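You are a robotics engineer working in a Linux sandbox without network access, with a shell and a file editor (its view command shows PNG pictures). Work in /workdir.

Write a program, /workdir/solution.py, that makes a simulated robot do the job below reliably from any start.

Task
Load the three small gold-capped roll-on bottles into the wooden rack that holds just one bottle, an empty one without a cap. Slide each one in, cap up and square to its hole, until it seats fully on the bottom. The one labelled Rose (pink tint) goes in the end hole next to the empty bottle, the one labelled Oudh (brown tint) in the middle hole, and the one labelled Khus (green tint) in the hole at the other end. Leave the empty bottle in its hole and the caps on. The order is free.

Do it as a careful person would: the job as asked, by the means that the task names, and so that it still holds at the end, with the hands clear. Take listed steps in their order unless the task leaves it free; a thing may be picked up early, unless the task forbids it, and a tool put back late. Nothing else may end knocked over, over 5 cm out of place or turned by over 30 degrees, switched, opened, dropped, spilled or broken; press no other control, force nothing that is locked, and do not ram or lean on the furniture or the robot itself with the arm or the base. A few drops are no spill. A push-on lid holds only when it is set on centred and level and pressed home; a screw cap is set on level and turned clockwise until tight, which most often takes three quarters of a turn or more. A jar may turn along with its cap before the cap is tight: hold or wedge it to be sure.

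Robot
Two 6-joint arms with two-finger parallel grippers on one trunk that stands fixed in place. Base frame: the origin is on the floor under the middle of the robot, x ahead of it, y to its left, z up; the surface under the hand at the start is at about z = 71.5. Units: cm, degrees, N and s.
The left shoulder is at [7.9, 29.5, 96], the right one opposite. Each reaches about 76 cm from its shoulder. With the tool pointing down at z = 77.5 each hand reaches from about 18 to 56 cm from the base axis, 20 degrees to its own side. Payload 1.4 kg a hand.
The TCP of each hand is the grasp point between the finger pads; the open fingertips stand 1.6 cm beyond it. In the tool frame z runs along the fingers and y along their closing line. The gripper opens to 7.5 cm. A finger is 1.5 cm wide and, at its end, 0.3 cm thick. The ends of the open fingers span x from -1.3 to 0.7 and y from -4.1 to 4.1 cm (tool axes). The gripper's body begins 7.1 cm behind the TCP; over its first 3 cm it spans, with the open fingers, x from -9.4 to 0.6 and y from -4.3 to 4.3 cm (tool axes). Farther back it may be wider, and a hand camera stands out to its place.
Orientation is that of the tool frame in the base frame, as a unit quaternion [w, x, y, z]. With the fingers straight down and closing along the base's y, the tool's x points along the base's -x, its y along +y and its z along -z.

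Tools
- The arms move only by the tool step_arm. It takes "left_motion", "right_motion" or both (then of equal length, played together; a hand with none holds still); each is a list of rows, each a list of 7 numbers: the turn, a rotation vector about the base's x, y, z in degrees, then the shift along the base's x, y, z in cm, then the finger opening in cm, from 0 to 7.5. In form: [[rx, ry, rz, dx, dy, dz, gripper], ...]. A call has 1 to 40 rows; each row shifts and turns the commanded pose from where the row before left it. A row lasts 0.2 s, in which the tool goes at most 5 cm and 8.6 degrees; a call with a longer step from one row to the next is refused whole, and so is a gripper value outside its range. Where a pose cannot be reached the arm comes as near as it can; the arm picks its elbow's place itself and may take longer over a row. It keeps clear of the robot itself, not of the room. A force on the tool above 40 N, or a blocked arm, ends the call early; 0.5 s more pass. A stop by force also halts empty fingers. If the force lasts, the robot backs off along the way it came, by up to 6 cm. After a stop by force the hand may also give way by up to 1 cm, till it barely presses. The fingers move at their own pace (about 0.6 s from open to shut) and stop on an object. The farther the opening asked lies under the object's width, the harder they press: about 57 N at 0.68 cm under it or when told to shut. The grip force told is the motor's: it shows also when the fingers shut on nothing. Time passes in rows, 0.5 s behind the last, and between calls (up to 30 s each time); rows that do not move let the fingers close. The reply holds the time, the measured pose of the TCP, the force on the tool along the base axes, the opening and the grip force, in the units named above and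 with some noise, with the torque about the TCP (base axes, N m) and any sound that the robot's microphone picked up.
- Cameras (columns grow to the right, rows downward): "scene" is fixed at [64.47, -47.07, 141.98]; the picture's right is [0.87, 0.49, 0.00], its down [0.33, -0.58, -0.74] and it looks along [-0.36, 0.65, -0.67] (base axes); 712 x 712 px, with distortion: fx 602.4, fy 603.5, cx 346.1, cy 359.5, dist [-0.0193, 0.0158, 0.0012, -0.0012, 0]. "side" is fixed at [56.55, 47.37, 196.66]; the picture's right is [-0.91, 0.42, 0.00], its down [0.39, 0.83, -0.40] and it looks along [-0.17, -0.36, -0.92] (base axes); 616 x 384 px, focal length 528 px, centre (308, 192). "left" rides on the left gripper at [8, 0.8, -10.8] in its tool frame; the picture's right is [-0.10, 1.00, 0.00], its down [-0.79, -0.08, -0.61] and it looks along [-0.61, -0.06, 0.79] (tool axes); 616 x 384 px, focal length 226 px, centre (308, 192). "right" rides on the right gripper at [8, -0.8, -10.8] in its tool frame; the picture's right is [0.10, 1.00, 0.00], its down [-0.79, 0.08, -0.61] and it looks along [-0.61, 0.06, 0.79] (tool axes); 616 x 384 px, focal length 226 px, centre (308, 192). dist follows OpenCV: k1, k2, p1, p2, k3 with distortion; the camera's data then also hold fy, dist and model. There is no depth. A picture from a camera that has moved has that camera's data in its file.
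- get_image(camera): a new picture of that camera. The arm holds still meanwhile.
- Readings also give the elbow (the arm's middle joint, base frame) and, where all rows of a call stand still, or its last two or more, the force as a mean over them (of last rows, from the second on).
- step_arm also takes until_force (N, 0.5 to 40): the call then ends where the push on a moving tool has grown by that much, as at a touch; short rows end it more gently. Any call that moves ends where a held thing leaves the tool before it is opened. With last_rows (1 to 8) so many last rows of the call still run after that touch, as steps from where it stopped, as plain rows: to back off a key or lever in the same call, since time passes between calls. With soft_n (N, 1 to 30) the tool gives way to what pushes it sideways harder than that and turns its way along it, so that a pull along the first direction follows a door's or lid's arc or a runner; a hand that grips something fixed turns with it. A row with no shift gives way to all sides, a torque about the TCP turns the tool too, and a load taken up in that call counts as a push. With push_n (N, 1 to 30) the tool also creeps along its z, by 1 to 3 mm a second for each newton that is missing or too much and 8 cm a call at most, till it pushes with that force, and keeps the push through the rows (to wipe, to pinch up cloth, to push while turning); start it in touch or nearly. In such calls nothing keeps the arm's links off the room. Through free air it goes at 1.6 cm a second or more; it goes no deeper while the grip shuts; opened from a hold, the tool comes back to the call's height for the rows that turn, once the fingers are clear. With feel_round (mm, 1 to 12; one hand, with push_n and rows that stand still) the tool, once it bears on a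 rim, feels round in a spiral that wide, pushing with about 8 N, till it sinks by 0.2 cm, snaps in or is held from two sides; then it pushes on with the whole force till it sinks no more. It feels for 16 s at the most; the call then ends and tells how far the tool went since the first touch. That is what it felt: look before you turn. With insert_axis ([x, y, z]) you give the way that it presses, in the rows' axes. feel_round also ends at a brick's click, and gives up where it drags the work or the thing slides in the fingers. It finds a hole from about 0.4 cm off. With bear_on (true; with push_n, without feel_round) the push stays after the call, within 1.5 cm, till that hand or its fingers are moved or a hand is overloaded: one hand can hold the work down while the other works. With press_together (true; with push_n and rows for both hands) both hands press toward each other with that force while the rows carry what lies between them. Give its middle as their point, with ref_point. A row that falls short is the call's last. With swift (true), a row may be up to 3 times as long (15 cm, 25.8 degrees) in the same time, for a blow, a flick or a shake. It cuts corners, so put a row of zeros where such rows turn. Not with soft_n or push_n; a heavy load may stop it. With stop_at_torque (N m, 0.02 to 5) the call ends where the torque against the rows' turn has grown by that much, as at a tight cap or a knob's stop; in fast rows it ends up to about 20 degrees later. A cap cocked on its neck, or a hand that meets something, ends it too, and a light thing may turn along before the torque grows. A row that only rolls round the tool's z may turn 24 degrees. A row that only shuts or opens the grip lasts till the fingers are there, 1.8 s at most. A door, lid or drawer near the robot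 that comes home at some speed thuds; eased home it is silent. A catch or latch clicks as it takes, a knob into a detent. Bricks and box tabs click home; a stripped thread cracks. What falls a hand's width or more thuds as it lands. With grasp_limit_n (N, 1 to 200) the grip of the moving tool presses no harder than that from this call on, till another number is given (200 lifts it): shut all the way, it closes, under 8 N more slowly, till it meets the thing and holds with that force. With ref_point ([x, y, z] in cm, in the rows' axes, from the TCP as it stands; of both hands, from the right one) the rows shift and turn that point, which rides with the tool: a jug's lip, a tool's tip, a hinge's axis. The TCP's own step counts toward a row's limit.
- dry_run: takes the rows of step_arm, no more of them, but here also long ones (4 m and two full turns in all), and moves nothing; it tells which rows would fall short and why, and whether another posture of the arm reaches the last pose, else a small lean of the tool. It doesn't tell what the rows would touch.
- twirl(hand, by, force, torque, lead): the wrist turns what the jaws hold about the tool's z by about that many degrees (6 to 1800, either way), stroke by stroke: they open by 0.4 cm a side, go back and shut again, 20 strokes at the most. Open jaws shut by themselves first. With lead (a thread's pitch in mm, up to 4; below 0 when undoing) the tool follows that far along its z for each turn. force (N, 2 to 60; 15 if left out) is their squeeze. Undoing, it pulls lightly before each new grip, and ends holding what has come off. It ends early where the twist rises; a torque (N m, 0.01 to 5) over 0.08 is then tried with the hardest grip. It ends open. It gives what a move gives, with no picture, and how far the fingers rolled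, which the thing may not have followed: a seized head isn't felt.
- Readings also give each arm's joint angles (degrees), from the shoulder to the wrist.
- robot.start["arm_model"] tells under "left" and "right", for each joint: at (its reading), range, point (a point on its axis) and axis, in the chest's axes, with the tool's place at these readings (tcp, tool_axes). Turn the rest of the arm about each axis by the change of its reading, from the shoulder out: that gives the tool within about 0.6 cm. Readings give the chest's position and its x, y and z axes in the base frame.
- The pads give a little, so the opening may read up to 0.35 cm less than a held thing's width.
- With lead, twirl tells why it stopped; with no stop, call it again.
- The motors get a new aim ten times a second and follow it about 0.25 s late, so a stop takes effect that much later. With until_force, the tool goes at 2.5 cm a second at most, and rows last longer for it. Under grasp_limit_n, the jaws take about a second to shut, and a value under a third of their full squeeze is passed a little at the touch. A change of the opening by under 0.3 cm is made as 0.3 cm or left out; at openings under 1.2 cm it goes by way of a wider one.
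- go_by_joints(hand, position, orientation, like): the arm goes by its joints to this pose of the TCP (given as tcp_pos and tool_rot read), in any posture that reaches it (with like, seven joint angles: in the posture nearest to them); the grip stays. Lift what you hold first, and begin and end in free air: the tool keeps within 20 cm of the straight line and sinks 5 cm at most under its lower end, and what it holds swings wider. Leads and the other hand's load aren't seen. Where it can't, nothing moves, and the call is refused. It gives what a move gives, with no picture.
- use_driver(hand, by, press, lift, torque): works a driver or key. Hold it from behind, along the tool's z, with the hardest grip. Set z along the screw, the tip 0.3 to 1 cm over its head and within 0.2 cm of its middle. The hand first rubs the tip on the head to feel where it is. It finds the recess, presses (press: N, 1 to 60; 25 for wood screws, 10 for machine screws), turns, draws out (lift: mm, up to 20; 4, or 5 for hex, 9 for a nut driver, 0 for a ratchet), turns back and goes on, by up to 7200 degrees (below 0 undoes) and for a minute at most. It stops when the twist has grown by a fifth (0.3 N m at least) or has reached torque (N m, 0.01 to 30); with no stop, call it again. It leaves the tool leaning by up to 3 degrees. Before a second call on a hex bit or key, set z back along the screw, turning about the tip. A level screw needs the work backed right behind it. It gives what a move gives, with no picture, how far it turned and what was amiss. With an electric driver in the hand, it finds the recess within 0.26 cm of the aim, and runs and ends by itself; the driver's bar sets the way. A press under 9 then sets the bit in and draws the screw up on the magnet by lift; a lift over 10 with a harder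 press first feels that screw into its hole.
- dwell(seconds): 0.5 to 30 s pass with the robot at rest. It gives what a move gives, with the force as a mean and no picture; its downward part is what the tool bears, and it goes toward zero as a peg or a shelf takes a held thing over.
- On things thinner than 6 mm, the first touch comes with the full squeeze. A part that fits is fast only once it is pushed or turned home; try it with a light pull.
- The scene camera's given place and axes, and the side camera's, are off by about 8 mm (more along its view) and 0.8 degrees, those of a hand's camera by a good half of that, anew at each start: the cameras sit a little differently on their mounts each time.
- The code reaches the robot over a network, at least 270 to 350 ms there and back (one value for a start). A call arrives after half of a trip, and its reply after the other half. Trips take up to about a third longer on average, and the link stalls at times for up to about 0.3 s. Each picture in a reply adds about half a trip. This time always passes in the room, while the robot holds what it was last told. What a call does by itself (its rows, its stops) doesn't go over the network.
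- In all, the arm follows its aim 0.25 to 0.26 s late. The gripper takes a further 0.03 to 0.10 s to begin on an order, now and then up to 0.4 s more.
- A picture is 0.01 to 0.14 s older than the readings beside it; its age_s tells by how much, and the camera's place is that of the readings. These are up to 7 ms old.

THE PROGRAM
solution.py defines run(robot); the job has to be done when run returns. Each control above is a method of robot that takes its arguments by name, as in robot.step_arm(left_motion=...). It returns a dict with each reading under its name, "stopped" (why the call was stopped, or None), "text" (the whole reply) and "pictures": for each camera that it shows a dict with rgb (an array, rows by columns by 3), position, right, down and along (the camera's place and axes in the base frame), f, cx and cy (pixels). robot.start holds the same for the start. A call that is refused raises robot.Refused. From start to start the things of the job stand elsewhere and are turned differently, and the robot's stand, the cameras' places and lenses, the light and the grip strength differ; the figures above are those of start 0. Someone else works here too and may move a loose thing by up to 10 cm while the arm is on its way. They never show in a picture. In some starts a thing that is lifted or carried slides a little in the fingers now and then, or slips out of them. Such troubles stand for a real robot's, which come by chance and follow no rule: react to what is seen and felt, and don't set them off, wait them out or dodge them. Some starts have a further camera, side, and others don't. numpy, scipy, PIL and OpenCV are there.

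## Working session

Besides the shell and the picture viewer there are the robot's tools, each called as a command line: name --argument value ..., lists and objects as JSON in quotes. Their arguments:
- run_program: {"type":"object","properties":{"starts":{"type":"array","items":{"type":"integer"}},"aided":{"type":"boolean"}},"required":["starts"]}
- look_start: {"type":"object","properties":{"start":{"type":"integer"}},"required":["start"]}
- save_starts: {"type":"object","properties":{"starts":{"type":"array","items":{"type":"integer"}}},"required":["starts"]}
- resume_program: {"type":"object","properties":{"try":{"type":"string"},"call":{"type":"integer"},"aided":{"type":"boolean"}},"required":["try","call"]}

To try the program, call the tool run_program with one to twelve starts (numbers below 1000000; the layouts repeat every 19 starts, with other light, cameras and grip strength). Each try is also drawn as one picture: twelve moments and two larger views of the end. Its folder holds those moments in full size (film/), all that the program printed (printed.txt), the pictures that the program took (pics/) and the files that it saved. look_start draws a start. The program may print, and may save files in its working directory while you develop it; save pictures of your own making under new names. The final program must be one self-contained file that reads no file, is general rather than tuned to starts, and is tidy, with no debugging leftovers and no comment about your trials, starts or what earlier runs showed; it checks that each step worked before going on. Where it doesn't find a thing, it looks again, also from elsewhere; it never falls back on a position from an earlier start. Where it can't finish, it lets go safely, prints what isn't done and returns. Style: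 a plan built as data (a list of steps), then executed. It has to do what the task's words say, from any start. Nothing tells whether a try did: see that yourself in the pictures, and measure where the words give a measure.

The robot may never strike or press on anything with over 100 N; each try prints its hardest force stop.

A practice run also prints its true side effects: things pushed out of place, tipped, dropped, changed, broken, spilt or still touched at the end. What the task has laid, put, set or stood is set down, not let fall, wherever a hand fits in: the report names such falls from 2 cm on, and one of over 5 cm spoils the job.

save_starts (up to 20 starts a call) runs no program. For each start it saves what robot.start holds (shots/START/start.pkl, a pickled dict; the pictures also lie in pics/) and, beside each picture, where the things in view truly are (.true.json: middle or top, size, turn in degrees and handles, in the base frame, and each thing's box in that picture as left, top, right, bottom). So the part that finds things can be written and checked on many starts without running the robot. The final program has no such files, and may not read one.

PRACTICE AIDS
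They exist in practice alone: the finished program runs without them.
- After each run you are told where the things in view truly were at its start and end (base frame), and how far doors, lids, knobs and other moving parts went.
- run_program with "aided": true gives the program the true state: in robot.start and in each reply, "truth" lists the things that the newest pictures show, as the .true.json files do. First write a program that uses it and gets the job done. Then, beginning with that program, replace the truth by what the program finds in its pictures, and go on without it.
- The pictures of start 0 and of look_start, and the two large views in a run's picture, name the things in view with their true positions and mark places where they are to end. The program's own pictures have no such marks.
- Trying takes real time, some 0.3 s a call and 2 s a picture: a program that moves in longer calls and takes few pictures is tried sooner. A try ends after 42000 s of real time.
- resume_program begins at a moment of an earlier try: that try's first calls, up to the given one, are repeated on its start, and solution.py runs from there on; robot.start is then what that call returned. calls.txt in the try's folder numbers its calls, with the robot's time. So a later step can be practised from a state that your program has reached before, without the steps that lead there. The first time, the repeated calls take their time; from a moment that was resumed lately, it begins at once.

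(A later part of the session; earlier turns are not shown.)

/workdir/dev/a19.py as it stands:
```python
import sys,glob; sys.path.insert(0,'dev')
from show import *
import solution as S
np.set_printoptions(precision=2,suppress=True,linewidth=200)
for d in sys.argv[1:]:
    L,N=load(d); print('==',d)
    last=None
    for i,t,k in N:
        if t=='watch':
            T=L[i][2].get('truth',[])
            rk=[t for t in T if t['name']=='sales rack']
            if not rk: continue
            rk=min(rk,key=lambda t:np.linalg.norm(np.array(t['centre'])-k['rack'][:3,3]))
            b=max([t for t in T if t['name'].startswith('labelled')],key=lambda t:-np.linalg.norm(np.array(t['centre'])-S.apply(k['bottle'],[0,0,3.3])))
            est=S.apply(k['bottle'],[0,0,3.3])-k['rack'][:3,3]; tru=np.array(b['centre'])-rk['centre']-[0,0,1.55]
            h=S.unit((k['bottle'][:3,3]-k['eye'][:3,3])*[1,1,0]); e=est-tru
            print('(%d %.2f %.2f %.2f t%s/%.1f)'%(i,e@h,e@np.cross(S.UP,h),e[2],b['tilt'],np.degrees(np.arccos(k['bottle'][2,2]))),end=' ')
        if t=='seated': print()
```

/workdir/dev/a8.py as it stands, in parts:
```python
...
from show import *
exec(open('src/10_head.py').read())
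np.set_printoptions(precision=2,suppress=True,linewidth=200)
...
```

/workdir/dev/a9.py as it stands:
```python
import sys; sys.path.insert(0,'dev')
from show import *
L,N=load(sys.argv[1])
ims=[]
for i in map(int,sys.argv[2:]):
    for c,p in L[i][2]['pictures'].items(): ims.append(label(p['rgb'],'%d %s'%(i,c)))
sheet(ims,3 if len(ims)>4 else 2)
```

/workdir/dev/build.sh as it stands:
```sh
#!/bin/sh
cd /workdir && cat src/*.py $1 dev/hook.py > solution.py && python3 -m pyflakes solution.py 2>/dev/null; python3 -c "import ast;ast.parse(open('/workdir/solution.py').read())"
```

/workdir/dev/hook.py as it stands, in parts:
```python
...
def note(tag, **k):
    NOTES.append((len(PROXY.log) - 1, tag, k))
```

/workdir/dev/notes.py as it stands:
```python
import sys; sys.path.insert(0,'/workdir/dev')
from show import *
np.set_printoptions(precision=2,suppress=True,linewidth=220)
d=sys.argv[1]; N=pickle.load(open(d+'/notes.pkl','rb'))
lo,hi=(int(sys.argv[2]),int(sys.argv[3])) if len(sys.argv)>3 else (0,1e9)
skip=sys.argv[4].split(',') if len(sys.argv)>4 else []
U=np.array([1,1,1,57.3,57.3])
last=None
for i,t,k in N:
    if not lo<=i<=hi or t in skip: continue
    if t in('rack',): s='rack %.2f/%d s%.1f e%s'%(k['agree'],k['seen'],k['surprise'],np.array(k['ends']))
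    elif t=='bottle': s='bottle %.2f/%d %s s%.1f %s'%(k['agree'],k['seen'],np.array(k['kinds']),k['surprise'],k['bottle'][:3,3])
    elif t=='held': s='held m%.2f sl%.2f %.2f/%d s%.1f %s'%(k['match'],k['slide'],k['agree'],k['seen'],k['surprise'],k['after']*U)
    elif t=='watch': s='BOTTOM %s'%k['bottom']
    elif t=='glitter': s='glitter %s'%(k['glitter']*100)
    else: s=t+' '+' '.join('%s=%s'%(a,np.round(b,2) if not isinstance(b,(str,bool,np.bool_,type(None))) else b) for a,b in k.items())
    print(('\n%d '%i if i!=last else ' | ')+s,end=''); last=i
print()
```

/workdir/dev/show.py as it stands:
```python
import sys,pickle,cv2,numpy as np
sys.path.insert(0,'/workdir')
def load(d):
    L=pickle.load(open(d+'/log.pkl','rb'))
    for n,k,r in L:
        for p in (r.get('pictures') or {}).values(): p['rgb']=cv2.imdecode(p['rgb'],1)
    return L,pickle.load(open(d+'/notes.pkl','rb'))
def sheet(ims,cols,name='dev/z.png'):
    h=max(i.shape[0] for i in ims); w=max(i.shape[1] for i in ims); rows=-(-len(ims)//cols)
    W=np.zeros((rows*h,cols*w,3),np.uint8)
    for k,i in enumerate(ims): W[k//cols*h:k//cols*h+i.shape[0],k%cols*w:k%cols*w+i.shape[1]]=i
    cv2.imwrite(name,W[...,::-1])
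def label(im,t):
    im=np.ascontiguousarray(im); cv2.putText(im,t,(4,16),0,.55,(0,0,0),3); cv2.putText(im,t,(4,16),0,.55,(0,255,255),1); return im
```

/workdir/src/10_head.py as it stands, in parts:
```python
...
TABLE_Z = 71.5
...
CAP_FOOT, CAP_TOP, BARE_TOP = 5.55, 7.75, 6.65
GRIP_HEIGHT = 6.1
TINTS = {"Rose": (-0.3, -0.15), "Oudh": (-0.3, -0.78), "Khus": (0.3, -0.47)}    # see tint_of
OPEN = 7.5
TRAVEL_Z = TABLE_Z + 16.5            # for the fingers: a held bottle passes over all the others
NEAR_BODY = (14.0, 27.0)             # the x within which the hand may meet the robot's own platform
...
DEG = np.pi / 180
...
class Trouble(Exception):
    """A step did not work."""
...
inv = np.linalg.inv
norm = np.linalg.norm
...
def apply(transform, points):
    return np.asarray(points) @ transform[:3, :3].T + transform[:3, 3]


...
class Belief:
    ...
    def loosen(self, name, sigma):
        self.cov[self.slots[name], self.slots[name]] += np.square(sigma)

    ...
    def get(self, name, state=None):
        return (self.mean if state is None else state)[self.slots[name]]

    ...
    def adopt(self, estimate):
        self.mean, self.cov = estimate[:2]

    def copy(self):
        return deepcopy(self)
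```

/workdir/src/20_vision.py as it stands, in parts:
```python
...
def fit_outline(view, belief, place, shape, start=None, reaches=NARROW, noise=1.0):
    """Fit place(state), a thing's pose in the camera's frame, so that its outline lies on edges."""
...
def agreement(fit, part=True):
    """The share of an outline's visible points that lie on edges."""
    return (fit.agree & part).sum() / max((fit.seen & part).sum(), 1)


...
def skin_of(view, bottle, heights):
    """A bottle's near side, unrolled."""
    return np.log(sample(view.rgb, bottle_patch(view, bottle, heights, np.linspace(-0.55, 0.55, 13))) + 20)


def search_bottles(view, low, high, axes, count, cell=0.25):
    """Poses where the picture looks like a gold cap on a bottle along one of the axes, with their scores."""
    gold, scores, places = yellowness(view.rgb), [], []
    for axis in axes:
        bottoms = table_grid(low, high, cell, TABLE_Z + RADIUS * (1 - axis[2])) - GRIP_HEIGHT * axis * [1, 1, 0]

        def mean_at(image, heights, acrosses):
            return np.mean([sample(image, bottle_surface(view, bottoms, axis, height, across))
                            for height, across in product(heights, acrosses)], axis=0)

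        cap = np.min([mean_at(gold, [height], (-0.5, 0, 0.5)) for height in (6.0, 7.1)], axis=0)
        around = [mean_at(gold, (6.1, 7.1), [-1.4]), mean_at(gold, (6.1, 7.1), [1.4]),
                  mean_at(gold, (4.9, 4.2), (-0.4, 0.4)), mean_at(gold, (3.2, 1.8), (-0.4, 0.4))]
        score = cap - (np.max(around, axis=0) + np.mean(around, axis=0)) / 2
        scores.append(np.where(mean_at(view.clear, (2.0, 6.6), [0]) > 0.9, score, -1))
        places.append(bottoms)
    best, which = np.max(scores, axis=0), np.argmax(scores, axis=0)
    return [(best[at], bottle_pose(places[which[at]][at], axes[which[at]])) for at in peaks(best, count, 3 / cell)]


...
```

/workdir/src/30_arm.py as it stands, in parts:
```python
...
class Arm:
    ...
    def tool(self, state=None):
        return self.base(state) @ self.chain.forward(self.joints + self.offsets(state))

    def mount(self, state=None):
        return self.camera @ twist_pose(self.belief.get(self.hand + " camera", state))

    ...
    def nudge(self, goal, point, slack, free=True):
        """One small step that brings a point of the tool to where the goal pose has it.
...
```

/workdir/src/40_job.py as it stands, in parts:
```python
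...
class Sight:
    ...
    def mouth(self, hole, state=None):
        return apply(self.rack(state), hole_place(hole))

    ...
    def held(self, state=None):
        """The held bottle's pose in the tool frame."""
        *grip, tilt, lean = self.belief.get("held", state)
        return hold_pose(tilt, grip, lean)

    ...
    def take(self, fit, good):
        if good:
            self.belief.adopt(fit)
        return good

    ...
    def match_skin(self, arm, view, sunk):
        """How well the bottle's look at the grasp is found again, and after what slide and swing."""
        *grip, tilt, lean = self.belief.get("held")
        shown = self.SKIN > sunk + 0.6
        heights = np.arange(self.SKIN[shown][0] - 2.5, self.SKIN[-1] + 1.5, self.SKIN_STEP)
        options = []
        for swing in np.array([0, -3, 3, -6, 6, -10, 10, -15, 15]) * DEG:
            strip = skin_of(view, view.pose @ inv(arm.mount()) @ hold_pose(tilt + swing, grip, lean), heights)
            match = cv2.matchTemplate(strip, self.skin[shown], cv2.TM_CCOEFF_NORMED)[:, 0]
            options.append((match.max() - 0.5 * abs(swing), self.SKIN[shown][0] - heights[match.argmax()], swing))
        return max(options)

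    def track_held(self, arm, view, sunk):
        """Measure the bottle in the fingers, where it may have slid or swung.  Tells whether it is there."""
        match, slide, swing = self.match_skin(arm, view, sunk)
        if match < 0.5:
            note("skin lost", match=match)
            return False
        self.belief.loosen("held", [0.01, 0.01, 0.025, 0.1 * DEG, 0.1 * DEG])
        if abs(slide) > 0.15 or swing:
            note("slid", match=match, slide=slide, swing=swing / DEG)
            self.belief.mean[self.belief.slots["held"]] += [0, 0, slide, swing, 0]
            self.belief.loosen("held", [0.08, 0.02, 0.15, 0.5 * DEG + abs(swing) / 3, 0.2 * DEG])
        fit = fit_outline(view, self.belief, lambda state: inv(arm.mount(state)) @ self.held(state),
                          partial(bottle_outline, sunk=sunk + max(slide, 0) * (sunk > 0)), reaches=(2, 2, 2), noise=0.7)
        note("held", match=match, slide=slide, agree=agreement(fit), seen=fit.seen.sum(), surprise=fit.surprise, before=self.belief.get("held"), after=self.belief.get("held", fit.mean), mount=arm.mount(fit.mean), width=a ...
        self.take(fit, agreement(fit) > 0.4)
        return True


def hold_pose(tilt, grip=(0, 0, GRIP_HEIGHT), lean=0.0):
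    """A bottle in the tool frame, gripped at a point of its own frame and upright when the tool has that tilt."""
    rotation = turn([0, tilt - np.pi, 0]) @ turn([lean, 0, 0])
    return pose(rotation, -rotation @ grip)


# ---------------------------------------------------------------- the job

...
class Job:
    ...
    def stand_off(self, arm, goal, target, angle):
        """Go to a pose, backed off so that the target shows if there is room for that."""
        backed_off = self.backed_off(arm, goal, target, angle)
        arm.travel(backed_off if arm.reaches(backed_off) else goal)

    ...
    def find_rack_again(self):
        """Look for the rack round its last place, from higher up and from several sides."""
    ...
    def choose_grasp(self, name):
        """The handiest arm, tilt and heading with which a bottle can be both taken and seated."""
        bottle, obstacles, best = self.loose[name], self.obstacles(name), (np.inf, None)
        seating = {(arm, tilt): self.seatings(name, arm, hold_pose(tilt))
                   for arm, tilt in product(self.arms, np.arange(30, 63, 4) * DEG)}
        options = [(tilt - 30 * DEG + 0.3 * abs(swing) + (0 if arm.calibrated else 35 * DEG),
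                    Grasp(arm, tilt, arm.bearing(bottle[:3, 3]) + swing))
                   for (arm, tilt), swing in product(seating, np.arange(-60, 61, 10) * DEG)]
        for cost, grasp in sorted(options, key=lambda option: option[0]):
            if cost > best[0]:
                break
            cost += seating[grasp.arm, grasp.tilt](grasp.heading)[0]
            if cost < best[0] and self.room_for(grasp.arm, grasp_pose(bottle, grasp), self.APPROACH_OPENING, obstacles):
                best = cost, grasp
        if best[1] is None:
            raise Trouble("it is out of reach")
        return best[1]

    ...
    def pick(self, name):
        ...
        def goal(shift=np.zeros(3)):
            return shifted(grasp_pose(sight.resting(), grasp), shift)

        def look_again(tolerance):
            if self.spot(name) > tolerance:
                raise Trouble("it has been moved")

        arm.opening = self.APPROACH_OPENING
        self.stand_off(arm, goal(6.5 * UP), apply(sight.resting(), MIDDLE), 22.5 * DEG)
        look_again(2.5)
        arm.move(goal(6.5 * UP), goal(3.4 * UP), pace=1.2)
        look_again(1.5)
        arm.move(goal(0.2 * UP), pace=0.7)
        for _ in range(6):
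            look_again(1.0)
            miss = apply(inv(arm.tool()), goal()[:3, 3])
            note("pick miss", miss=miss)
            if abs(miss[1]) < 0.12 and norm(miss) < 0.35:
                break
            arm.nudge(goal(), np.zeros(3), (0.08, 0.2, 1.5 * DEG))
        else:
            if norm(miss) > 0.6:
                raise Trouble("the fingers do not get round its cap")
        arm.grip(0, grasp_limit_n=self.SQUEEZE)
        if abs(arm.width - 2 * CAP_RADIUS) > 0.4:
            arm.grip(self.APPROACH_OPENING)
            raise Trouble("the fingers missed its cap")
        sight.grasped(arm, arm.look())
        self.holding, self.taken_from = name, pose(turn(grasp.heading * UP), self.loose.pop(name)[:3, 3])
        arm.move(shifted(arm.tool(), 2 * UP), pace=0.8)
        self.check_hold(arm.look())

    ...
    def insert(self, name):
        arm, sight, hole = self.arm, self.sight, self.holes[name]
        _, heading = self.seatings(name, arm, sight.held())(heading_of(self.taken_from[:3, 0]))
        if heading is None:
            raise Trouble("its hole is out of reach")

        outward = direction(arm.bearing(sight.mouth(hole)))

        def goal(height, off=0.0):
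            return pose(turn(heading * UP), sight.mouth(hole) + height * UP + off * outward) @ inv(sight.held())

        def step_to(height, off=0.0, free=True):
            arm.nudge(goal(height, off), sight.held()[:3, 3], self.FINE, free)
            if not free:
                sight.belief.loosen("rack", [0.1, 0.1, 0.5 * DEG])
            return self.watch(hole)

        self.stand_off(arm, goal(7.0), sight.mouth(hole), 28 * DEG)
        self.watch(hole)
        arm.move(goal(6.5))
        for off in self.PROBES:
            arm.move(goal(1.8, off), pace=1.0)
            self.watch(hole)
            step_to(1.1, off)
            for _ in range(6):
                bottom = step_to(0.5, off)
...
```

```bash
cd /workdir && python3 dev/notes.py runs/013_start7 222 252 | cut -c1-260; python3 dev/a19.py runs/013_start7 | tail -14 | cut -c1-200; python3 dev/a9.py runs/013_start7 226 228
```

```text
222 rack 0.00/0 s0.0 e[] | bottle 0.70/56 [0.86 0.62 1.   0.   0.43] s3.5 [73.43 18.88 71.44] | guess score=0.9 at=[71.19 19.83 71.5 ] axis=[0. 0. 1.] | bottle 0.59/56 [0.71 0.43 0.57 0.   0.79] s3.4 [71.54 19.67 71.47] | bottle 0.46/56 [0.71 0.57 0.21 0.   0.
224 bottle 0.78/37 [0.83 0.6  0.93 0.   0.67] s2.9 [73.39 18.87 71.44]
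226 held m0.93 sl-0.00 0.76/38 s2.8 [-0.02  0.03  5.81 50.12 -0.01]
228 slid match=0.74 slide=2.5 swing=0.0 | held m0.74 sl2.50 0.81/48 s2.9 [-0.02  0.03  8.31 50.    0.24] | rack 0.29/220 s3.1 e[0.33 0.33] | search rack agree=[0.89 0.69 0.68] seen=[220 220 220] surprise=2.18 | BOTTOM [-16.06   4.28   3.98] | trouble text=the 
232 held m0.65 sl-0.00 0.75/48 s3.2 [-0.    0.03  8.31 49.92  0.26] | rack 0.80/220 s2.9 e[1. 1.] | BOTTOM [-13.43   6.03   6.85]
235 held m0.67 sl-0.00 0.79/48 s3.0 [ 0.02  0.03  8.29 49.87  0.25] | rack 0.83/150 s2.0 e[1.] | BOTTOM [-0.25  0.35  1.72]
237 held m0.69 sl-0.00 0.81/48 s3.0 [ 0.04  0.03  8.29 49.73  0.29] | rack 0.84/157 s1.7 e[1.] | BOTTOM [-0.19 -0.07  1.16]
239 held m0.68 sl-0.00 0.75/48 s3.2 [ 0.05  0.04  8.29 49.68  0.28] | rack 0.86/174 s2.1 e[1.] | BOTTOM [-0.21 -0.    0.51]
241 held m0.68 sl-0.00 0.77/48 s2.9 [ 0.07  0.03  8.28 49.58  0.21] | rack 0.81/191 s1.7 e[1.] | BOTTOM [-0.19  0.03 -0.85]
243 held m0.72 sl0.00 0.81/37 s2.7 [ 0.09  0.03  8.28 49.51  0.23] | rack 0.86/188 s2.0 e[1.] | BOTTOM [-0.1  -0.04 -2.16]
245 held m0.72 sl0.00 0.76/37 s2.7 [ 0.1   0.03  8.28 49.47  0.18] | rack 0.88/188 s2.0 e[1.] | BOTTOM [ 0.04 -0.15 -2.24]
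249 rack 0.81/149 s2.1 e[1.] | bottle 0.86/50 [1.   0.9  1.   1.   0.38] s2.7 [52.71 -2.43 72.37] | seated found=True at=[-0.02 -0.12 -2.19]
251 rack 0.88/220 s2.2 e[1. 1.] | bottle 0.80/50 [1.   0.71 1.   1.   0.5 ] s2.9 [ 42.66 -12.64  72.39] | seated found=True at=[ 0.03 -0.07 -2.17] | bottle 0.90/50 [1.   0.81 1.   1.   0.88] s2.8 [47.72 -7.48 72.39] | seated found=True at=[ 0.07 -0.06 -2.17] |
== runs/013_start7
(46 -0.04 0.03 0.03 t1/0.1) (50 -0.05 -0.00 0.07 t1/0.9) (53 -0.03 -0.04 0.06 t0/0.1) (55 -0.08 0.03 0.06 t0/0.1) (57 -0.02 0.01 0.08 t0/0.2) (59 -0.03 0.03 0.02 t1/0.8) (61 -0.03 0.03 0.01 t1/0.9) (6
(139 -0.07 -0.07 0.03 t1/0.7) (142 -0.08 0.03 0.04 t1/0.2) (144 -0.12 0.01 0.01 t1/0.6) (146 -0.06 0.01 0.09 t1/0.6) (148 -0.09 0.06 0.01 t1/0.4) (150 -0.05 0.01 0.04 t1/0.2) (152 -0.13 -0.03 0.04 t1/
(228 0.01 -0.01 -0.07 t0/0.8) (232 0.03 -0.03 0.00 t0/0.5) (235 -0.08 -0.06 -0.03 t1/0.2) (237 -0.06 -0.04 0.01 t1/0.5) (239 -0.09 0.01 -0.04 t1/0.3) (241 -0.07 0.04 0.00 t1/0.0) (243 -0.05 -0.02 -0.0
```

View /workdir/dev/z.png

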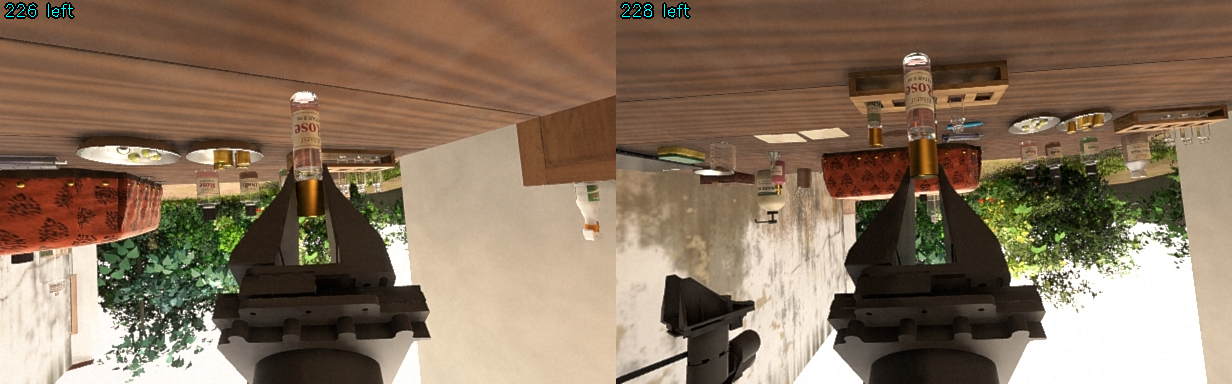

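```bash
cd /workdir && python3 - <<'EOF'
p='src/40_job.py'; s=open(p).read()
def rep(a,b,cnt=1):
    global s
    assert s.count(a)>=1,(a)
    s=s.replace(a,b,cnt)
rep("self.SKIN[shown][0] - 2.5, self.SKIN[-1] + 1.5","self.SKIN[shown][0] - 3.5, self.SKIN[-1] + 2.5")
a=s.index("    def track_held(self"); b=s.index("def hold_pose(")
s=s[:a]+'''    def track_held(self, arm, view, sunk):
        """Measure the bottle in the fingers, where it may have slid or swung.  Tells whether it is there."""
        def place(state=None):
            return inv(arm.mount(state)) @ self.held(state)

        match, slide, swing = self.match_skin(arm, view, sunk)
        belief, slid = self.belief.copy(), abs(slide) > 0.15 or swing
        belief.loosen("held", [0.01, 0.01, 0.025, 0.1 * DEG, 0.1 * DEG])
        if slid:
            note("slid", match=match, slide=slide, swing=swing / DEG)
            belief.mean[belief.slots["held"]] += [0, 0, slide, swing, 0]
            belief.loosen("held", [0.08, 0.02, 0.15, 0.5 * DEG + abs(swing) / 3, 0.2 * DEG])
        fit = fit_outline(view, belief, place, partial(bottle_outline, sunk=sunk + max(slide, 0) * (sunk > 0)),
                          reaches=(2, 2, 2), noise=0.7)
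        note("held", match=match, slide=slide, agree=agreement(fit), seen=fit.seen.sum(), surprise=fit.surprise, before=self.belief.get("held"), after=self.belief.get("held", fit.mean), mount=arm.mount(fit.mean), width=arm.width, sunk=sunk)
        if match < 0.5 and agreement(fit) < 0.7:
            return False
        if not self.take(fit, agreement(fit) > 0.4):
            self.belief.adopt((belief.mean, belief.cov))
        elif slid and not sunk and agreement(fit) > 0.7:
            self.skin = skin_of(view, view.pose @ place(), self.SKIN)
        return True


'''+s[b:]
rep("np.arange(30, 63, 4) * DEG","np.arange(30, 59, 4) * DEG")
rep("self.stand_off(arm, goal(7.0), sight.mouth(hole), 28 * DEG)","self.stand_off(arm, goal(8.5), sight.mouth(hole), 28 * DEG)")
rep('''        if heading is None:
            raise Trouble("its hole is out of reach")

''','''        if heading is None:
            self.find_rack_again()
            raise Trouble("its hole is out of reach")
''')
rep('''        for _ in range(6):
            look_again(1.0)
            miss = apply(inv(arm.tool()), goal()[:3, 3])
            note("pick miss", miss=miss)
            if abs(miss[1]) < 0.12 and norm(miss) < 0.35:
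                break
            arm.nudge(goal(), np.zeros(3), (0.08, 0.2, 1.5 * DEG))
        else:
            if norm(miss) > 0.6:
                raise Trouble("the fingers do not get round its cap")
''','''        for slack in np.linspace(0.12, 0.25, 7):
            look_again(1.0)
            miss = apply(inv(arm.tool()), goal()[:3, 3])
            note("pick miss", miss=miss)
            if abs(miss[1]) < slack and norm(miss) < 3 * slack:
                break
            arm.nudge(goal(), np.zeros(3), (0.08, 0.2, 1.5 * DEG))
        else:
            raise Trouble("the fingers do not get round its cap")
''')
open(p,'w').write(s)
p='src/10_head.py'; s=open(p).read()
rep("GRIP_HEIGHT = 6.1","GRIP_HEIGHT = 5.7")
rep("TRAVEL_Z = TABLE_Z + 16.5 ","TRAVEL_Z = TABLE_Z + 17.0 ")
open(p,'w').write(s)
p='src/20_vision.py'; s=open(p).read()
rep("- GRIP_HEIGHT * axis * [1, 1, 0]","- (CAP_FOOT + CAP_TOP) / 2 * axis * [1, 1, 0]")
open(p,'w').write(s)
EOF
dev/build.sh; grep -n "TRAVEL_Z" src/*.py
```

```text
src/10_head.py:28:TRAVEL_Z = TABLE_Z + 17.0            # for the fingers: a held bottle passes over all the others
src/30_arm.py:6:    return shifted(tool, max(0, TRAVEL_Z - tool[2, 3]) * UP)
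src/30_arm.py:148:        self.move(raised(self.tool()), raised(goal), *([goal] if goal[2, 3] < TRAVEL_Z else []))
src/40_job.py:215:    def viewpoint(self, arm, target, tilt, swing=0.0, height=TRAVEL_Z - 1.5):
```

run_program --starts '[40,42,45,47,53,56,57,61,64,72]'

```text
start 40: the program ran to its end; ended at 256 s after 297 calls; force stops 0; side effects: none; picture: runs/014_start40/film.png
truly, at the start (base frame, cm): labelled roll-on bottle middle [55.2, 15.6, 74.8], turned -135.0 degrees; first sales rack hole top [34.1, -5.5, 72.3], turned -135.0 degrees; labelled roll-on bottle middle [46.0, 10.6, 74.8], turned -135.0 degrees; third sales rack hole top [29.0, -10.6, 72.3], turned -135.0 degrees; labelled roll-on bottle middle [41.0, 1.4, 74.8], turned -135.0 degrees; fifth sales rack hole top [23.9, -15.7, 72.3], turned -135.0 degrees; roll-on bottle middle [31.5, -8.1, 75.6], turned -135.0 degrees; sales rack middle [29.0, -10.6, 73.0], turned -135.0 degrees; gold cap middle [41.0, 1.4, 78.1], turned -135.0 degrees; felt pen middle [47.7, -17.9, 71.9], turned -37.0 degrees; syringe plunger middle [52.1, -23.3, 72.4], slid to -0.0 (shut 0.0, open 5.8); syringe middle [53.5, -22.2, 72.4], turned -141.0 degrees; tester card middle [26.9, -39.6, 71.5], turned -131.0 degrees; roller plug middle [57.0, -7.4, 72.5], turned 62.0 degrees; roller plug middle [59.8, -10.4, 72.5], turned -31.0 degrees; steel plug dish middle [58.7, -8.5, 72.3], turned -135.0 degrees
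truly, at the end (base frame, cm): labelled roll-on bottle middle [34.4, -5.7, 75.6], turned -140.0 degrees; first sales rack hole top [34.2, -5.6, 72.3], turned -136.0 degrees; labelled roll-on bottle middle [29.1, -10.9, 75.6], turned -142.0 degrees; third sales rack hole top [29.1, -10.7, 72.3], turned -136.0 degrees; labelled roll-on bottle middle [24.1, -15.8, 75.6], turned -137.0 degrees; fifth sales rack hole top [24.0, -15.7, 72.3], turned -136.0 degrees; roll-on bottle middle [31.7, -8.2, 75.6], turned -135.0 degrees; tester card middle [20.5, -47.4, 71.5], turned -140.0 degrees; tester card middle [26.9, -39.6, 71.5], turned -131.0 degrees; small glass beaker middle [11.3, -58.0, 74.4], turned -135.0 degrees; small steel funnel middle [21.6, -61.9, 73.5], turned -135.0 degrees; atomiser button middle [24.7, -72.8, 81.3], slid to -0.0 (shut 0.0, open 0.6); roll-on bottle middle [55.7, -45.3, 87.8], turned -115.0 degrees; rose water atomiser middle [24.7, -72.8, 75.8], turned -135.0 degrees; gold cap middle [24.1, -15.8, 78.9], turned -137.0 degrees; sponge middle [4.6, -67.5, 72.8]
truly, parts that move: syringe plunger slides from 0 (shut) to 58 (open) mm: -0 at the start, -0 to -0 on the way, -0 at the end; atomiser button slides from 0 (shut) to 6 (open) mm: -0 at the start, -0 to -0 on the way, -0 at the end
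Khus: left hand, tilt 42, heading -98
Oudh: left hand, tilt 30, heading -54
Rose: left hand, tilt 30, heading -25
All three bottles are seated.

start 42: the program ran to its end; ended at 381 s after 376 calls; force stops 0; side effects: none; picture: runs/014_start42/film.png
truly, at the start (base frame, cm): labelled roll-on bottle middle [55.2, 8.5, 74.8], turned -135.0 degrees; first sales rack hole top [34.1, -12.6, 72.3], turned -135.0 degrees; labelled roll-on bottle middle [46.0, 3.5, 74.8], turned -135.0 degrees; third sales rack hole top [29.0, -17.7, 72.3], turned -135.0 degrees; labelled roll-on bottle middle [41.0, -5.7, 74.8], turned -135.0 degrees; fifth sales rack hole top [23.9, -22.8, 72.3], turned -135.0 degrees; roll-on bottle middle [31.5, -15.1, 75.6], turned -135.0 degrees; sales rack middle [29.0, -17.7, 73.0], turned -135.0 degrees; gold cap middle [41.0, -5.7, 78.1], turned -135.0 degrees; felt pen middle [47.7, -25.0, 71.9], turned -37.0 degrees; syringe plunger middle [52.1, -30.4, 72.4], slid to -0.0 (shut 0.0, open 5.8); syringe middle [53.5, -29.3, 72.4], turned -141.0 degrees; gold cap middle [46.0, 3.5, 78.1], turned -135.0 degrees; roller plug middle [57.0, -14.5, 72.5], turned 62.0 degrees; tester card middle [26.9, -46.7, 71.5], turned -131.0 degrees; steel plug dish middle [58.7, -15.6, 72.3], turned -135.0 degrees
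truly, at the end (base frame, cm): labelled roll-on bottle middle [34.3, -12.8, 75.6], turned -135.0 degrees; first sales rack hole top [34.2, -12.7, 72.3], turned -135.0 degrees; labelled roll-on bottle middle [29.1, -18.1, 75.6], turned -136.0 degrees; third sales rack hole top [29.1, -17.8, 72.3], turned -135.0 degrees; labelled roll-on bottle middle [24.1, -23.2, 75.6], turned -135.0 degrees; fifth sales rack hole top [24.0, -22.9, 72.3], turned -135.0 degrees; roll-on bottle middle [31.6, -15.3, 75.6], turned -135.0 degrees; tester card middle [26.9, -46.7, 71.5], turned -131.0 degrees; tester card middle [20.5, -54.4, 71.5], turned -140.0 degrees; gold cap middle [24.1, -23.2, 78.9], turned -135.0 degrees; small glass beaker middle [11.3, -65.1, 74.4], turned -135.0 degrees; small steel funnel middle [21.6, -68.9, 73.5], turned -135.0 degrees; roll-on bottle middle [55.7, -52.4, 87.8], turned -115.0 degrees; gold cap middle [29.1, -18.1, 78.9], turned -136.0 degrees; atomiser button middle [24.7, -79.9, 81.3], slid to -0.0 (shut 0.0, open 0.6); black screw cap middle [60.0, -52.0, 85.8], turned -135.0 degrees
truly, parts that move: syringe plunger slides from 0 (shut) to 58 (open) mm: -0 at the start, -0 to -0 on the way, -0 at the end; atomiser button slides from 0 (shut) to 6 (open) mm: -0 at the start, -0 to -0 on the way, -0 at the end
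Khus: left hand, tilt 50, heading -94
load Khus: the rack was lost from view
load Khus: the rack was lost from view
load Khus: the rack was lost from view
load Khus: the rack was lost from view
Oudh: left hand, tilt 30, heading -63
Rose: left hand, tilt 30, heading -23
Khus: left hand, tilt 30, heading -65
All three bottles are seated.

start 45: the program ran to its end; ended at 194 s after 121 calls; force stops 0; side effects: none; picture: runs/014_start45/film.png
truly, at the start (base frame, cm): labelled roll-on bottle middle [72.8, 19.1, 74.8], turned -135.0 degrees; first sales rack hole top [51.8, -2.0, 72.3], turned -135.0 degrees; labelled roll-on bottle middle [63.6, 14.1, 74.8], turned -135.0 degrees; third sales rack hole top [46.7, -7.1, 72.3], turned -135.0 degrees; labelled roll-on bottle middle [58.7, 4.9, 74.8], turned -135.0 degrees; fifth sales rack hole top [41.6, -12.2, 72.3], turned -135.0 degrees; roll-on bottle middle [49.2, -4.5, 75.6], turned -135.0 degrees; sales rack middle [46.7, -7.1, 73.0], turned -135.0 degrees; tester card middle [44.5, -36.1, 71.5], turned -131.0 degrees; gold cap middle [58.7, 4.9, 78.1], turned -135.0 degrees; gold cap middle [63.6, 14.1, 78.1], turned -135.0 degrees; tester card middle [38.2, -43.8, 71.5], turned -140.0 degrees; felt pen middle [65.4, -14.3, 71.9], turned -37.0 degrees; syringe plunger middle [69.8, -19.8, 72.4], slid to -0.0 (shut 0.0, open 5.8); syringe middle [71.2, -18.6, 72.4], turned -141.0 degrees; gold cap middle [72.8, 19.1, 78.1], turned -135.0 degrees
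truly, at the end (base frame, cm): labelled roll-on bottle middle [52.1, -2.1, 75.6], turned -130.0 degrees; first sales rack hole top [51.8, -2.1, 72.3], turned -135.0 degrees; labelled roll-on bottle middle [46.9, -7.2, 75.6], turned -132.0 degrees; third sales rack hole top [46.8, -7.2, 72.3], turned -135.0 degrees; labelled roll-on bottle middle [41.8, -12.4, 75.6], turned -140.0 degrees; fifth sales rack hole top [41.7, -12.3, 72.3], turned -135.0 degrees; roll-on bottle middle [49.3, -4.6, 75.6], turned -136.0 degrees; small glass beaker middle [29.0, -54.4, 74.4], turned -135.0 degrees; sponge middle [22.3, -64.0, 72.8]; tester card middle [38.2, -43.8, 71.5], turned -140.0 degrees; small steel funnel middle [39.2, -58.3, 73.5], turned -135.0 degrees; atomiser button middle [42.4, -69.3, 81.3], slid to -0.0 (shut 0.0, open 0.6); tester card middle [44.5, -36.1, 71.5], turned -131.0 degrees; rose water atomiser middle [42.4, -69.3, 75.8], turned -135.0 degrees; kitchen scale middle [12.7, -77.1, 72.4], turned -135.0 degrees; kitchen scale tare button middle [2.8, -74.9, 73.4], slid to -0.0 (shut 0.0, open 0.2)
truly, parts that move: syringe plunger slides from 0 (shut) to 58 (open) mm: -0 at the start, -0 to -0 on the way, -0 at the end; atomiser button slides from 0 (shut) to 6 (open) mm: -0 at the start, -0 to -0 on the way, -0 at the end; kitchen scale tare button slides from 0 (shut) to 2 (open) mm: -0 at the start, -0 to -0 on the way, -0 at the end
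Khus: left hand, tilt 30, heading -46
Oudh: left hand, tilt 34, heading -26
Rose: left hand, tilt 54, heading -9
All three bottles are seated.

start 47: the program ran to its end; ended at 206 s after 132 calls; force stops 0; side effects: none; picture: runs/014_start47/film.png
truly, at the start (base frame, cm): labelled roll-on bottle middle [65.8, 4.9, 74.8], turned -135.0 degrees; first sales rack hole top [44.7, -16.1, 72.3], turned -135.0 degrees; labelled roll-on bottle middle [56.6, 0.0, 74.8], turned -135.0 degrees; third sales rack hole top [39.6, -21.2, 72.3], turned -135.0 degrees; labelled roll-on bottle middle [51.6, -9.2, 74.8], turned -135.0 degrees; fifth sales rack hole top [34.5, -26.3, 72.3], turned -135.0 degrees; roll-on bottle middle [42.1, -18.7, 75.6], turned -135.0 degrees; sales rack middle [39.6, -21.2, 73.0], turned -135.0 degrees; gold cap middle [51.6, -9.2, 78.1], turned -135.0 degrees; felt pen middle [58.4, -28.5, 71.9], turned -37.0 degrees; gold cap middle [56.6, 0.0, 78.1], turned -135.0 degrees; syringe plunger middle [62.7, -33.9, 72.4], slid to -0.0 (shut 0.0, open 5.8); tester card middle [37.5, -50.2, 71.5], turned -131.0 degrees; syringe middle [64.2, -32.8, 72.4], turned -141.0 degrees; roller plug middle [67.6, -18.0, 72.5], turned 62.0 degrees; steel plug dish middle [69.3, -19.1, 72.3], turned -135.0 degrees
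truly, at the end (base frame, cm): labelled roll-on bottle middle [44.8, -16.5, 75.6], turned -133.0 degrees; first sales rack hole top [44.8, -16.3, 72.3], turned -136.0 degrees; labelled roll-on bottle middle [39.4, -21.2, 75.6], turned -142.0 degrees; third sales rack hole top [39.6, -21.3, 72.3], turned -136.0 degrees; labelled roll-on bottle middle [34.6, -26.4, 75.6], turned -137.0 degrees; fifth sales rack hole top [34.5, -26.3, 72.3], turned -136.0 degrees; roll-on bottle middle [42.2, -18.8, 75.6], turned -135.0 degrees; gold cap middle [34.6, -26.4, 78.9], turned -137.0 degrees; tester card middle [31.1, -58.0, 71.5], turned -140.0 degrees; tester card middle [37.5, -50.2, 71.5], turned -131.0 degrees; small glass beaker middle [21.9, -68.6, 74.4], turned -135.0 degrees; gold cap middle [39.4, -21.2, 78.9], turned -142.0 degrees; small steel funnel middle [32.2, -72.5, 73.5], turned -135.0 degrees; sales rack middle [39.6, -21.3, 73.0], turned -136.0 degrees; sponge middle [15.2, -78.1, 72.8]; gold cap middle [44.8, -16.5, 78.9], turned -133.0 degrees
truly, parts that move: syringe plunger slides from 0 (shut) to 58 (open) mm: -0 at the start, -0 to -0 on the way, -0 at the end; atomiser button slides from 0 (shut) to 6 (open) mm: -0 at the start, -0 to -0 on the way, -0 at the end
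Khus: left hand, tilt 38, heading -51
Oudh: left hand, tilt 34, heading -51
Rose: left hand, tilt 42, heading -43
All three bottles are seated.

start 53: the program ran to its end; ended at 214 s after 135 calls; force stops 0; side effects: none; picture: runs/014_start53/film.png
truly, at the start (base frame, cm): labelled roll-on bottle middle [72.8, 19.1, 74.8], turned -135.0 degrees; first sales rack hole top [51.8, -2.0, 72.3], turned -135.0 degrees; labelled roll-on bottle middle [63.6, 14.1, 74.8], turned -135.0 degrees; third sales rack hole top [46.7, -7.1, 72.3], turned -135.0 degrees; labelled roll-on bottle middle [58.7, 4.9, 74.8], turned -135.0 degrees; fifth sales rack hole top [41.6, -12.2, 72.3], turned -135.0 degrees; roll-on bottle middle [49.2, -4.5, 75.6], turned -135.0 degrees; sales rack middle [46.7, -7.1, 73.0], turned -135.0 degrees; gold cap middle [58.7, 4.9, 78.1], turned -135.0 degrees; tester card middle [44.5, -36.1, 71.5], turned -131.0 degrees; felt pen middle [65.4, -14.3, 71.9], turned -37.0 degrees; gold cap middle [63.6, 14.1, 78.1], turned -135.0 degrees; tester card middle [38.2, -43.8, 71.5], turned -140.0 degrees
truly, at the end (base frame, cm): labelled roll-on bottle middle [52.0, -2.2, 75.6], turned -152.0 degrees; first sales rack hole top [51.8, -2.1, 72.3], turned -135.0 degrees; labelled roll-on bottle middle [46.8, -7.2, 75.6], turned -142.0 degrees; third sales rack hole top [46.7, -7.1, 72.3], turned -135.0 degrees; labelled roll-on bottle middle [41.7, -12.4, 75.6], turned -139.0 degrees; fifth sales rack hole top [41.6, -12.2, 72.3], turned -135.0 degrees; roll-on bottle middle [49.4, -4.5, 75.6], turned -137.0 degrees; small glass beaker middle [29.0, -54.4, 74.4], turned -135.0 degrees; sponge middle [22.3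, -64.0, 72.8]; tester card middle [38.2, -43.8, 71.5], turned -140.0 degrees; small steel funnel middle [39.2, -58.3, 73.5], turned -135.0 degrees; atomiser button middle [42.4, -69.3, 81.3], slid to -0.0 (shut 0.0, open 0.6); tester card middle [44.5, -36.1, 71.5], turned -131.0 degrees; rose water atomiser middle [42.4, -69.3, 75.8], turned -135.0 degrees; kitchen scale middle [12.7, -77.1, 72.4], turned -135.0 degrees; gold cap middle [41.7, -12.4, 78.9], turned -139.0 degrees
truly, parts that move: syringe plunger slides from 0 (shut) to 58 (open) mm: -0 at the start, -0 to -0 on the way, -0 at the end; atomiser button slides from 0 (shut) to 6 (open) mm: -0 at the start, -0 to -0 on the way, -0 at the end
Khus: left hand, tilt 30, heading -46
Oudh: left hand, tilt 34, heading -25
Rose: left hand, tilt 50, heading -9
All three bottles are seated.

start 56: the program ran to its end; ended at 205 s after 121 calls; force stops 0; side effects: none; picture: runs/014_start56/film.png
truly, at the start (base frame, cm): labelled roll-on bottle middle [72.8, 19.1, 74.8], turned -135.0 degrees; first sales rack hole top [51.8, -2.0, 72.3], turned -135.0 degrees; labelled roll-on bottle middle [63.6, 14.1, 74.8], turned -135.0 degrees; third sales rack hole top [46.7, -7.1, 72.3], turned -135.0 degrees; labelled roll-on bottle middle [58.7, 4.9, 74.8], turned -135.0 degrees; fifth sales rack hole top [41.6, -12.2, 72.3], turned -135.0 degrees; roll-on bottle middle [49.2, -4.5, 75.6], turned -135.0 degrees; gold cap middle [58.7, 4.9, 78.1], turned -135.0 degrees; sales rack middle [46.7, -7.1, 73.0], turned -135.0 degrees; gold cap middle [63.6, 14.1, 78.1], turned -135.0 degrees; gold cap middle [72.8, 19.1, 78.1], turned -135.0 degrees; tester card middle [44.5,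 -36.1, 71.5], turned -131.0 degrees
truly, at the end (base frame, cm): labelled roll-on bottle middle [52.0, -2.2, 75.6], turned -135.0 degrees; first sales rack hole top [51.9, -2.1, 72.3], turned -135.0 degrees; labelled roll-on bottle middle [46.9, -7.3, 75.6], turned -142.0 degrees; third sales rack hole top [46.8, -7.2, 72.3], turned -135.0 degrees; labelled roll-on bottle middle [41.9, -12.5, 75.6], turned -138.0 degrees; fifth sales rack hole top [41.8, -12.4, 72.3], turned -135.0 degrees; roll-on bottle middle [49.4, -4.6, 75.6], turned -135.0 degrees; small glass beaker middle [29.0, -54.4, 74.4], turned -135.0 degrees; sponge middle [22.3, -64.0, 72.8]; tester card middle [38.2, -43.8, 71.5], turned -140.0 degrees; small steel funnel middle [39.2, -58.3, 73.5], turned -135.0 degrees; atomiser button middle [42.4, -69.3, 81.3], slid to -0.0 (shut 0.0, open 0.6); tester card middle [44.5, -36.1, 71.5], turned -131.0 degrees; rose water atomiser middle [42.4, -69.3, 75.8], turned -135.0 degrees; kitchen scale middle [12.7, -77.1, 72.4], turned -135.0 degrees; gold cap middle [41.9, -12.5, 78.9], turned -138.0 degrees
truly, parts that move: syringe plunger slides from 0 (shut) to 58 (open) mm: -0 at the start, -0 to -0 on the way, -0 at the end; atomiser button slides from 0 (shut) to 6 (open) mm: -0 at the start, -0 to -0 on the way, -0 at the end
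Khus: left hand, tilt 30, heading -46
Oudh: left hand, tilt 34, heading -26
Rose: left hand, tilt 50, heading -10
All three bottles are seated.

start 57: the program ran to its end; ended at 212 s after 154 calls; force stops 0; side effects: none; picture: runs/014_start57/film.png
truly, at the start (base frame, cm): labelled roll-on bottle middle [62.2, 22.6, 74.8], turned -135.0 degrees; first sales rack hole top [41.2, 1.6, 72.3], turned -135.0 degrees; labelled roll-on bottle middle [53.0, 17.7, 74.8], turned -135.0 degrees; third sales rack hole top [36.1, -3.5, 72.3], turned -135.0 degrees; labelled roll-on bottle middle [48.1, 8.5, 74.8], turned -135.0 degrees; fifth sales rack hole top [31.0, -8.6, 72.3], turned -135.0 degrees; roll-on bottle middle [38.6, -1.0, 75.6], turned -135.0 degrees; sales rack middle [36.1, -3.5, 73.0], turned -135.0 degrees; gold cap middle [53.0, 17.7, 78.1], turned -135.0 degrees; gold cap middle [48.1, 8.5, 78.1], turned -135.0 degrees; gold cap middle [62.2, 22.6, 78.1], turned -135.0 degrees; felt pen middle [54.8, -10.8, 71.9], turned -37.0 degrees; tester card middle [33.9, -32.5, 71.5], turned -131.0 degrees; syringe plunger middle [59.2, -16.3, 72.4], slid to -0.0 (shut 0.0, open 5.8); syringe middle [60.6, -15.1, 72.4], turned -141.0 degrees; tester card middle [27.6, -40.3, 71.5], turned -140.0 degrees
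truly, at the end (base frame, cm): labelled roll-on bottle middle [41.4, 1.5, 75.6], turned -126.0 degrees; first sales rack hole top [41.2, 1.5, 72.3], turned -135.0 degrees; labelled roll-on bottle middle [36.2, -3.7, 75.6], turned -138.0 degrees; third sales rack hole top [36.1, -3.6, 72.3], turned -135.0 degrees; labelled roll-on bottle middle [31.1, -8.8, 75.6], turned -134.0 degrees; fifth sales rack hole top [31.0, -8.7, 72.3], turned -135.0 degrees; roll-on bottle middle [38.7, -1.0, 75.6], turned -135.0 degrees; small glass beaker middle [18.4, -50.9, 74.4], turned -135.0 degrees; atomiser button middle [31.8, -65.8, 81.3], slid to -0.0 (shut 0.0, open 0.6); small steel funnel middle [28.6, -54.8, 73.5], turned -135.0 degrees; tester card middle [27.6, -40.3, 71.5], turned -140.0 degrees; sponge middle [11.7, -60.4, 72.8]; rose water atomiser middle [31.8, -65.8, 75.8], turned -135.0 degrees; tester card middle [33.9, -32.5, 71.5], turned -131.0 degrees; oil pump middle [32.6, -84.2, 90.4], slid to -0.0 (shut 0.0, open 1.3); glass stirring rod middle [41.4, -77.4, 77.5], turned -135.0 degrees
truly, parts that move: syringe plunger slides from 0 (shut) to 58 (open) mm: -0 at the start, -0 to -0 on the way, -0 at the end; atomiser button slides from 0 (shut) to 6 (open) mm: -0 at the start, -0 to -0 on the way, -0 at the end; oil pump slides from 0 (shut) to 13 (open) mm: -0 at the start, -0 to -0 on the way, -0 at the end
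Khus: left hand, tilt 30, heading -46
Oudh: left hand, tilt 30, heading -24
Rose: left hand, tilt 30, heading -27
All three bottles are seated.

start 61: the program ran to its end; ended at 260 s after 275 calls; force stops 0; side effects: none; picture: runs/014_start61/film.png
truly, at the start (base frame, cm): labelled roll-on bottle middle [55.2, 8.5, 74.8], turned -135.0 degrees; first sales rack hole top [34.1, -12.6, 72.3], turned -135.0 degrees; labelled roll-on bottle middle [46.0, 3.5, 74.8], turned -135.0 degrees; third sales rack hole top [29.0, -17.7, 72.3], turned -135.0 degrees; labelled roll-on bottle middle [41.0, -5.7, 74.8], turned -135.0 degrees; fifth sales rack hole top [23.9, -22.8, 72.3], turned -135.0 degrees; roll-on bottle middle [31.5, -15.1, 75.6], turned -135.0 degrees; felt pen middle [47.7, -25.0, 71.9], turned -37.0 degrees; sales rack middle [29.0, -17.7, 73.0], turned -135.0 degrees; syringe plunger middle [52.1, -30.4, 72.4], slid to -0.0 (shut 0.0, open 5.8); gold cap middle [41.0, -5.7, 78.1], turned -135.0 degrees; syringe middle [53.5, -29.3, 72.4], turned -141.0 degrees; roller plug middle [57.0, -14.5, 72.5], turned 62.0 degrees; roller plug middle [59.8, -17.4, 72.5], turned -31.0 degrees; steel plug dish middle [58.7, -15.6, 72.3], turned -135.0 degrees; roller plug middle [59.2, -13.6, 72.5], turned -5.0 degrees
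truly, at the end (base frame, cm): labelled roll-on bottle middle [34.1, -12.7, 75.6], turned -135.0 degrees; first sales rack hole top [34.0, -12.5, 72.3], turned -135.0 degrees; labelled roll-on bottle middle [29.0, -17.7, 75.6], turned -137.0 degrees; third sales rack hole top [28.9, -17.6, 72.3], turned -135.0 degrees; labelled roll-on bottle middle [24.0, -22.9, 75.6], turned -130.0 degrees; fifth sales rack hole top [23.8, -22.7, 72.3], turned -135.0 degrees; roll-on bottle middle [31.5, -15.1, 75.6], turned -135.0 degrees; tester card middle [26.9, -46.7, 71.5], turned -131.0 degrees; tester card middle [20.5, -54.4, 71.5], turned -140.0 degrees; gold cap middle [24.0, -22.9, 78.9], turned -130.0 degrees; small glass beaker middle [11.3, -65.1, 74.4], turned -135.0 degrees; small steel funnel middle [21.6, -68.9, 73.5], turned -135.0 degrees; roll-on bottle middle [55.7, -52.4, 87.8], turned -115.0 degrees; gold cap middle [29.0, -17.7, 78.9], turned -137.0 degrees; atomiser button middle [24.7, -79.9, 81.3], slid to -0.0 (shut 0.0, open 0.6); black screw cap middle [60.0, -52.0, 85.8], turned -135.0 degrees
truly, parts that move: syringe plunger slides from 0 (shut) to 58 (open) mm: -0 at the start, -0 to -0 on the way, -0 at the end; atomiser button slides from 0 (shut) to 6 (open) mm: -0 at the start, -0 to -0 on the way, -0 at the end
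Khus: left hand, tilt 46, heading -94
Oudh: left hand, tilt 30, heading -62
Rose: left hand, tilt 30, heading -22
All three bottles are seated.

start 64: the program ran to its end; ended at 215 s after 133 calls; force stops 0; side effects: none; picture: runs/014_start64/film.png
truly, at the start (base frame, cm): labelled roll-on bottle middle [72.8, 19.1, 74.8], turned -135.0 degrees; first sales rack hole top [51.8, -2.0, 72.3], turned -135.0 degrees; labelled roll-on bottle middle [63.6, 14.1, 74.8], turned -135.0 degrees; third sales rack hole top [46.7, -7.1, 72.3], turned -135.0 degrees; labelled roll-on bottle middle [58.7, 4.9, 74.8], turned -135.0 degrees; fifth sales rack hole top [41.6, -12.2, 72.3], turned -135.0 degrees; roll-on bottle middle [49.2, -4.5, 75.6], turned -135.0 degrees; sales rack middle [46.7, -7.1, 73.0], turned -135.0 degrees; gold cap middle [58.7, 4.9, 78.1], turned -135.0 degrees; gold cap middle [63.6, 14.1, 78.1], turned -135.0 degrees; tester card middle [44.5, -36.1, 71.5], turned -131.0 degrees; felt pen middle [65.4, -14.3, 71.9], turned -37.0 degrees; gold cap middle [72.8, 19.1, 78.1], turned -135.0 degrees; tester card middle [38.2, -43.8, 71.5], turned -140.0 degrees
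truly, at the end (base frame, cm): labelled roll-on bottle middle [52.1, -2.0, 75.6], turned -124.0 degrees; first sales rack hole top [51.8, -2.1, 72.3], turned -136.0 degrees; labelled roll-on bottle middle [46.8, -7.1, 75.6], turned -142.0 degrees; third sales rack hole top [46.6, -7.1, 72.3], turned -136.0 degrees; labelled roll-on bottle middle [41.6, -12.2, 75.6], turned -140.0 degrees; fifth sales rack hole top [41.5, -12.1, 72.3], turned -136.0 degrees; roll-on bottle middle [49.3, -4.6, 75.6], turned -137.0 degrees; small glass beaker middle [29.0, -54.4, 74.4], turned -135.0 degrees; sponge middle [22.3, -64.0, 72.8]; tester card middle [38.2, -43.8, 71.5], turned -140.0 degrees; small steel funnel middle [39.2, -58.3, 73.5], turned -135.0 degrees; atomiser button middle [42.4, -69.3, 81.3], slid to -0.0 (shut 0.0, open 0.6); tester card middle [44.5, -36.1, 71.5], turned -131.0 degrees; rose water atomiser middle [42.4, -69.3, 75.8], turned -135.0 degrees; kitchen scale middle [12.7, -77.1, 72.4], turned -135.0 degrees
truly, parts that move: atomiser button slides from 0 (shut) to 6 (open) mm: -0 at the start, -0 to -0 on the way, -0 at the end; syringe plunger slides from 0 (shut) to 58 (open) mm: -0 at the start, -0 to -0 on the way, -0 at the end
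Khus: left hand, tilt 30, heading -46
Oudh: left hand, tilt 34, heading -26
Rose: left hand, tilt 54, heading -10
All three bottles are seated.

start 72: the program ran to its end; ended at 226 s after 137 calls; force stops 0; side effects: none; picture: runs/014_start72/film.png
truly, at the start (base frame, cm): labelled roll-on bottle middle [72.8, 19.1, 74.8], turned -135.0 degrees; first sales rack hole top [51.8, -2.0, 72.3], turned -135.0 degrees; labelled roll-on bottle middle [63.6, 14.2, 74.8], turned -135.0 degrees; third sales rack hole top [46.7, -7.1, 72.3], turned -135.0 degrees; labelled roll-on bottle middle [58.7, 5.0, 74.8], turned -135.0 degrees; fifth sales rack hole top [41.6, -12.2, 72.3], turned -135.0 degrees; roll-on bottle middle [49.2, -4.5, 75.6], turned -135.0 degrees; gold cap middle [58.7, 5.0, 78.1], turned -135.0 degrees; gold cap middle [63.6, 14.2, 78.1], turned -135.0 degrees; sales rack middle [46.7, -7.1, 73.0], turned -135.0 degrees; gold cap middle [72.8, 19.1, 78.1], turned -135.0 degrees; tester card middle [44.6, -36.1, 71.5], turned -131.0 degrees; tester card middle [38.2, -43.8, 71.5], turned -140.0 degrees; felt pen middle [65.4, -14.3, 71.9], turned -37.0 degrees
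truly, at the end (base frame, cm): labelled roll-on bottle middle [51.9, -2.2, 75.6], turned -142.0 degrees; first sales rack hole top [51.8, -2.0, 72.3], turned -135.0 degrees; labelled roll-on bottle middle [46.8, -7.2, 75.6], turned -142.0 degrees; third sales rack hole top [46.7, -7.1, 72.3], turned -135.0 degrees; labelled roll-on bottle middle [41.7, -12.2, 75.6], turned -140.0 degrees; fifth sales rack hole top [41.6, -12.2, 72.3], turned -135.0 degrees; roll-on bottle middle [49.3, -4.5, 75.6], turned -135.0 degrees; small glass beaker middle [29.0, -54.4, 74.4], turned -135.0 degrees; sponge middle [22.3, -64.0, 72.8]; tester card middle [38.2, -43.8, 71.5], turned -140.0 degrees; small steel funnel middle [39.3, -58.3, 73.5], turned -135.0 degrees; atomiser button middle [42.4, -69.3, 81.3], slid to -0.0 (shut 0.0, open 0.6); tester card middle [44.6, -36.1, 71.5], turned -131.0 degrees; rose water atomiser middle [42.4, -69.3, 75.8], turned -135.0 degrees; kitchen scale middle [12.7, -77.1, 72.4], turned -135.0 degrees
truly, parts that move: atomiser button slides from 0 (shut) to 6 (open) mm: -0 at the start, -0 to -0 on the way, -0 at the end; syringe plunger slides from 0 (shut) to 58 (open) mm: -0 at the start, -0 to -0 on the way, -0 at the end
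Khus: left hand, tilt 30, heading -46
Oudh: left hand, tilt 34, heading -26
Rose: left hand, tilt 50, heading -9
All three bottles are seated.
```

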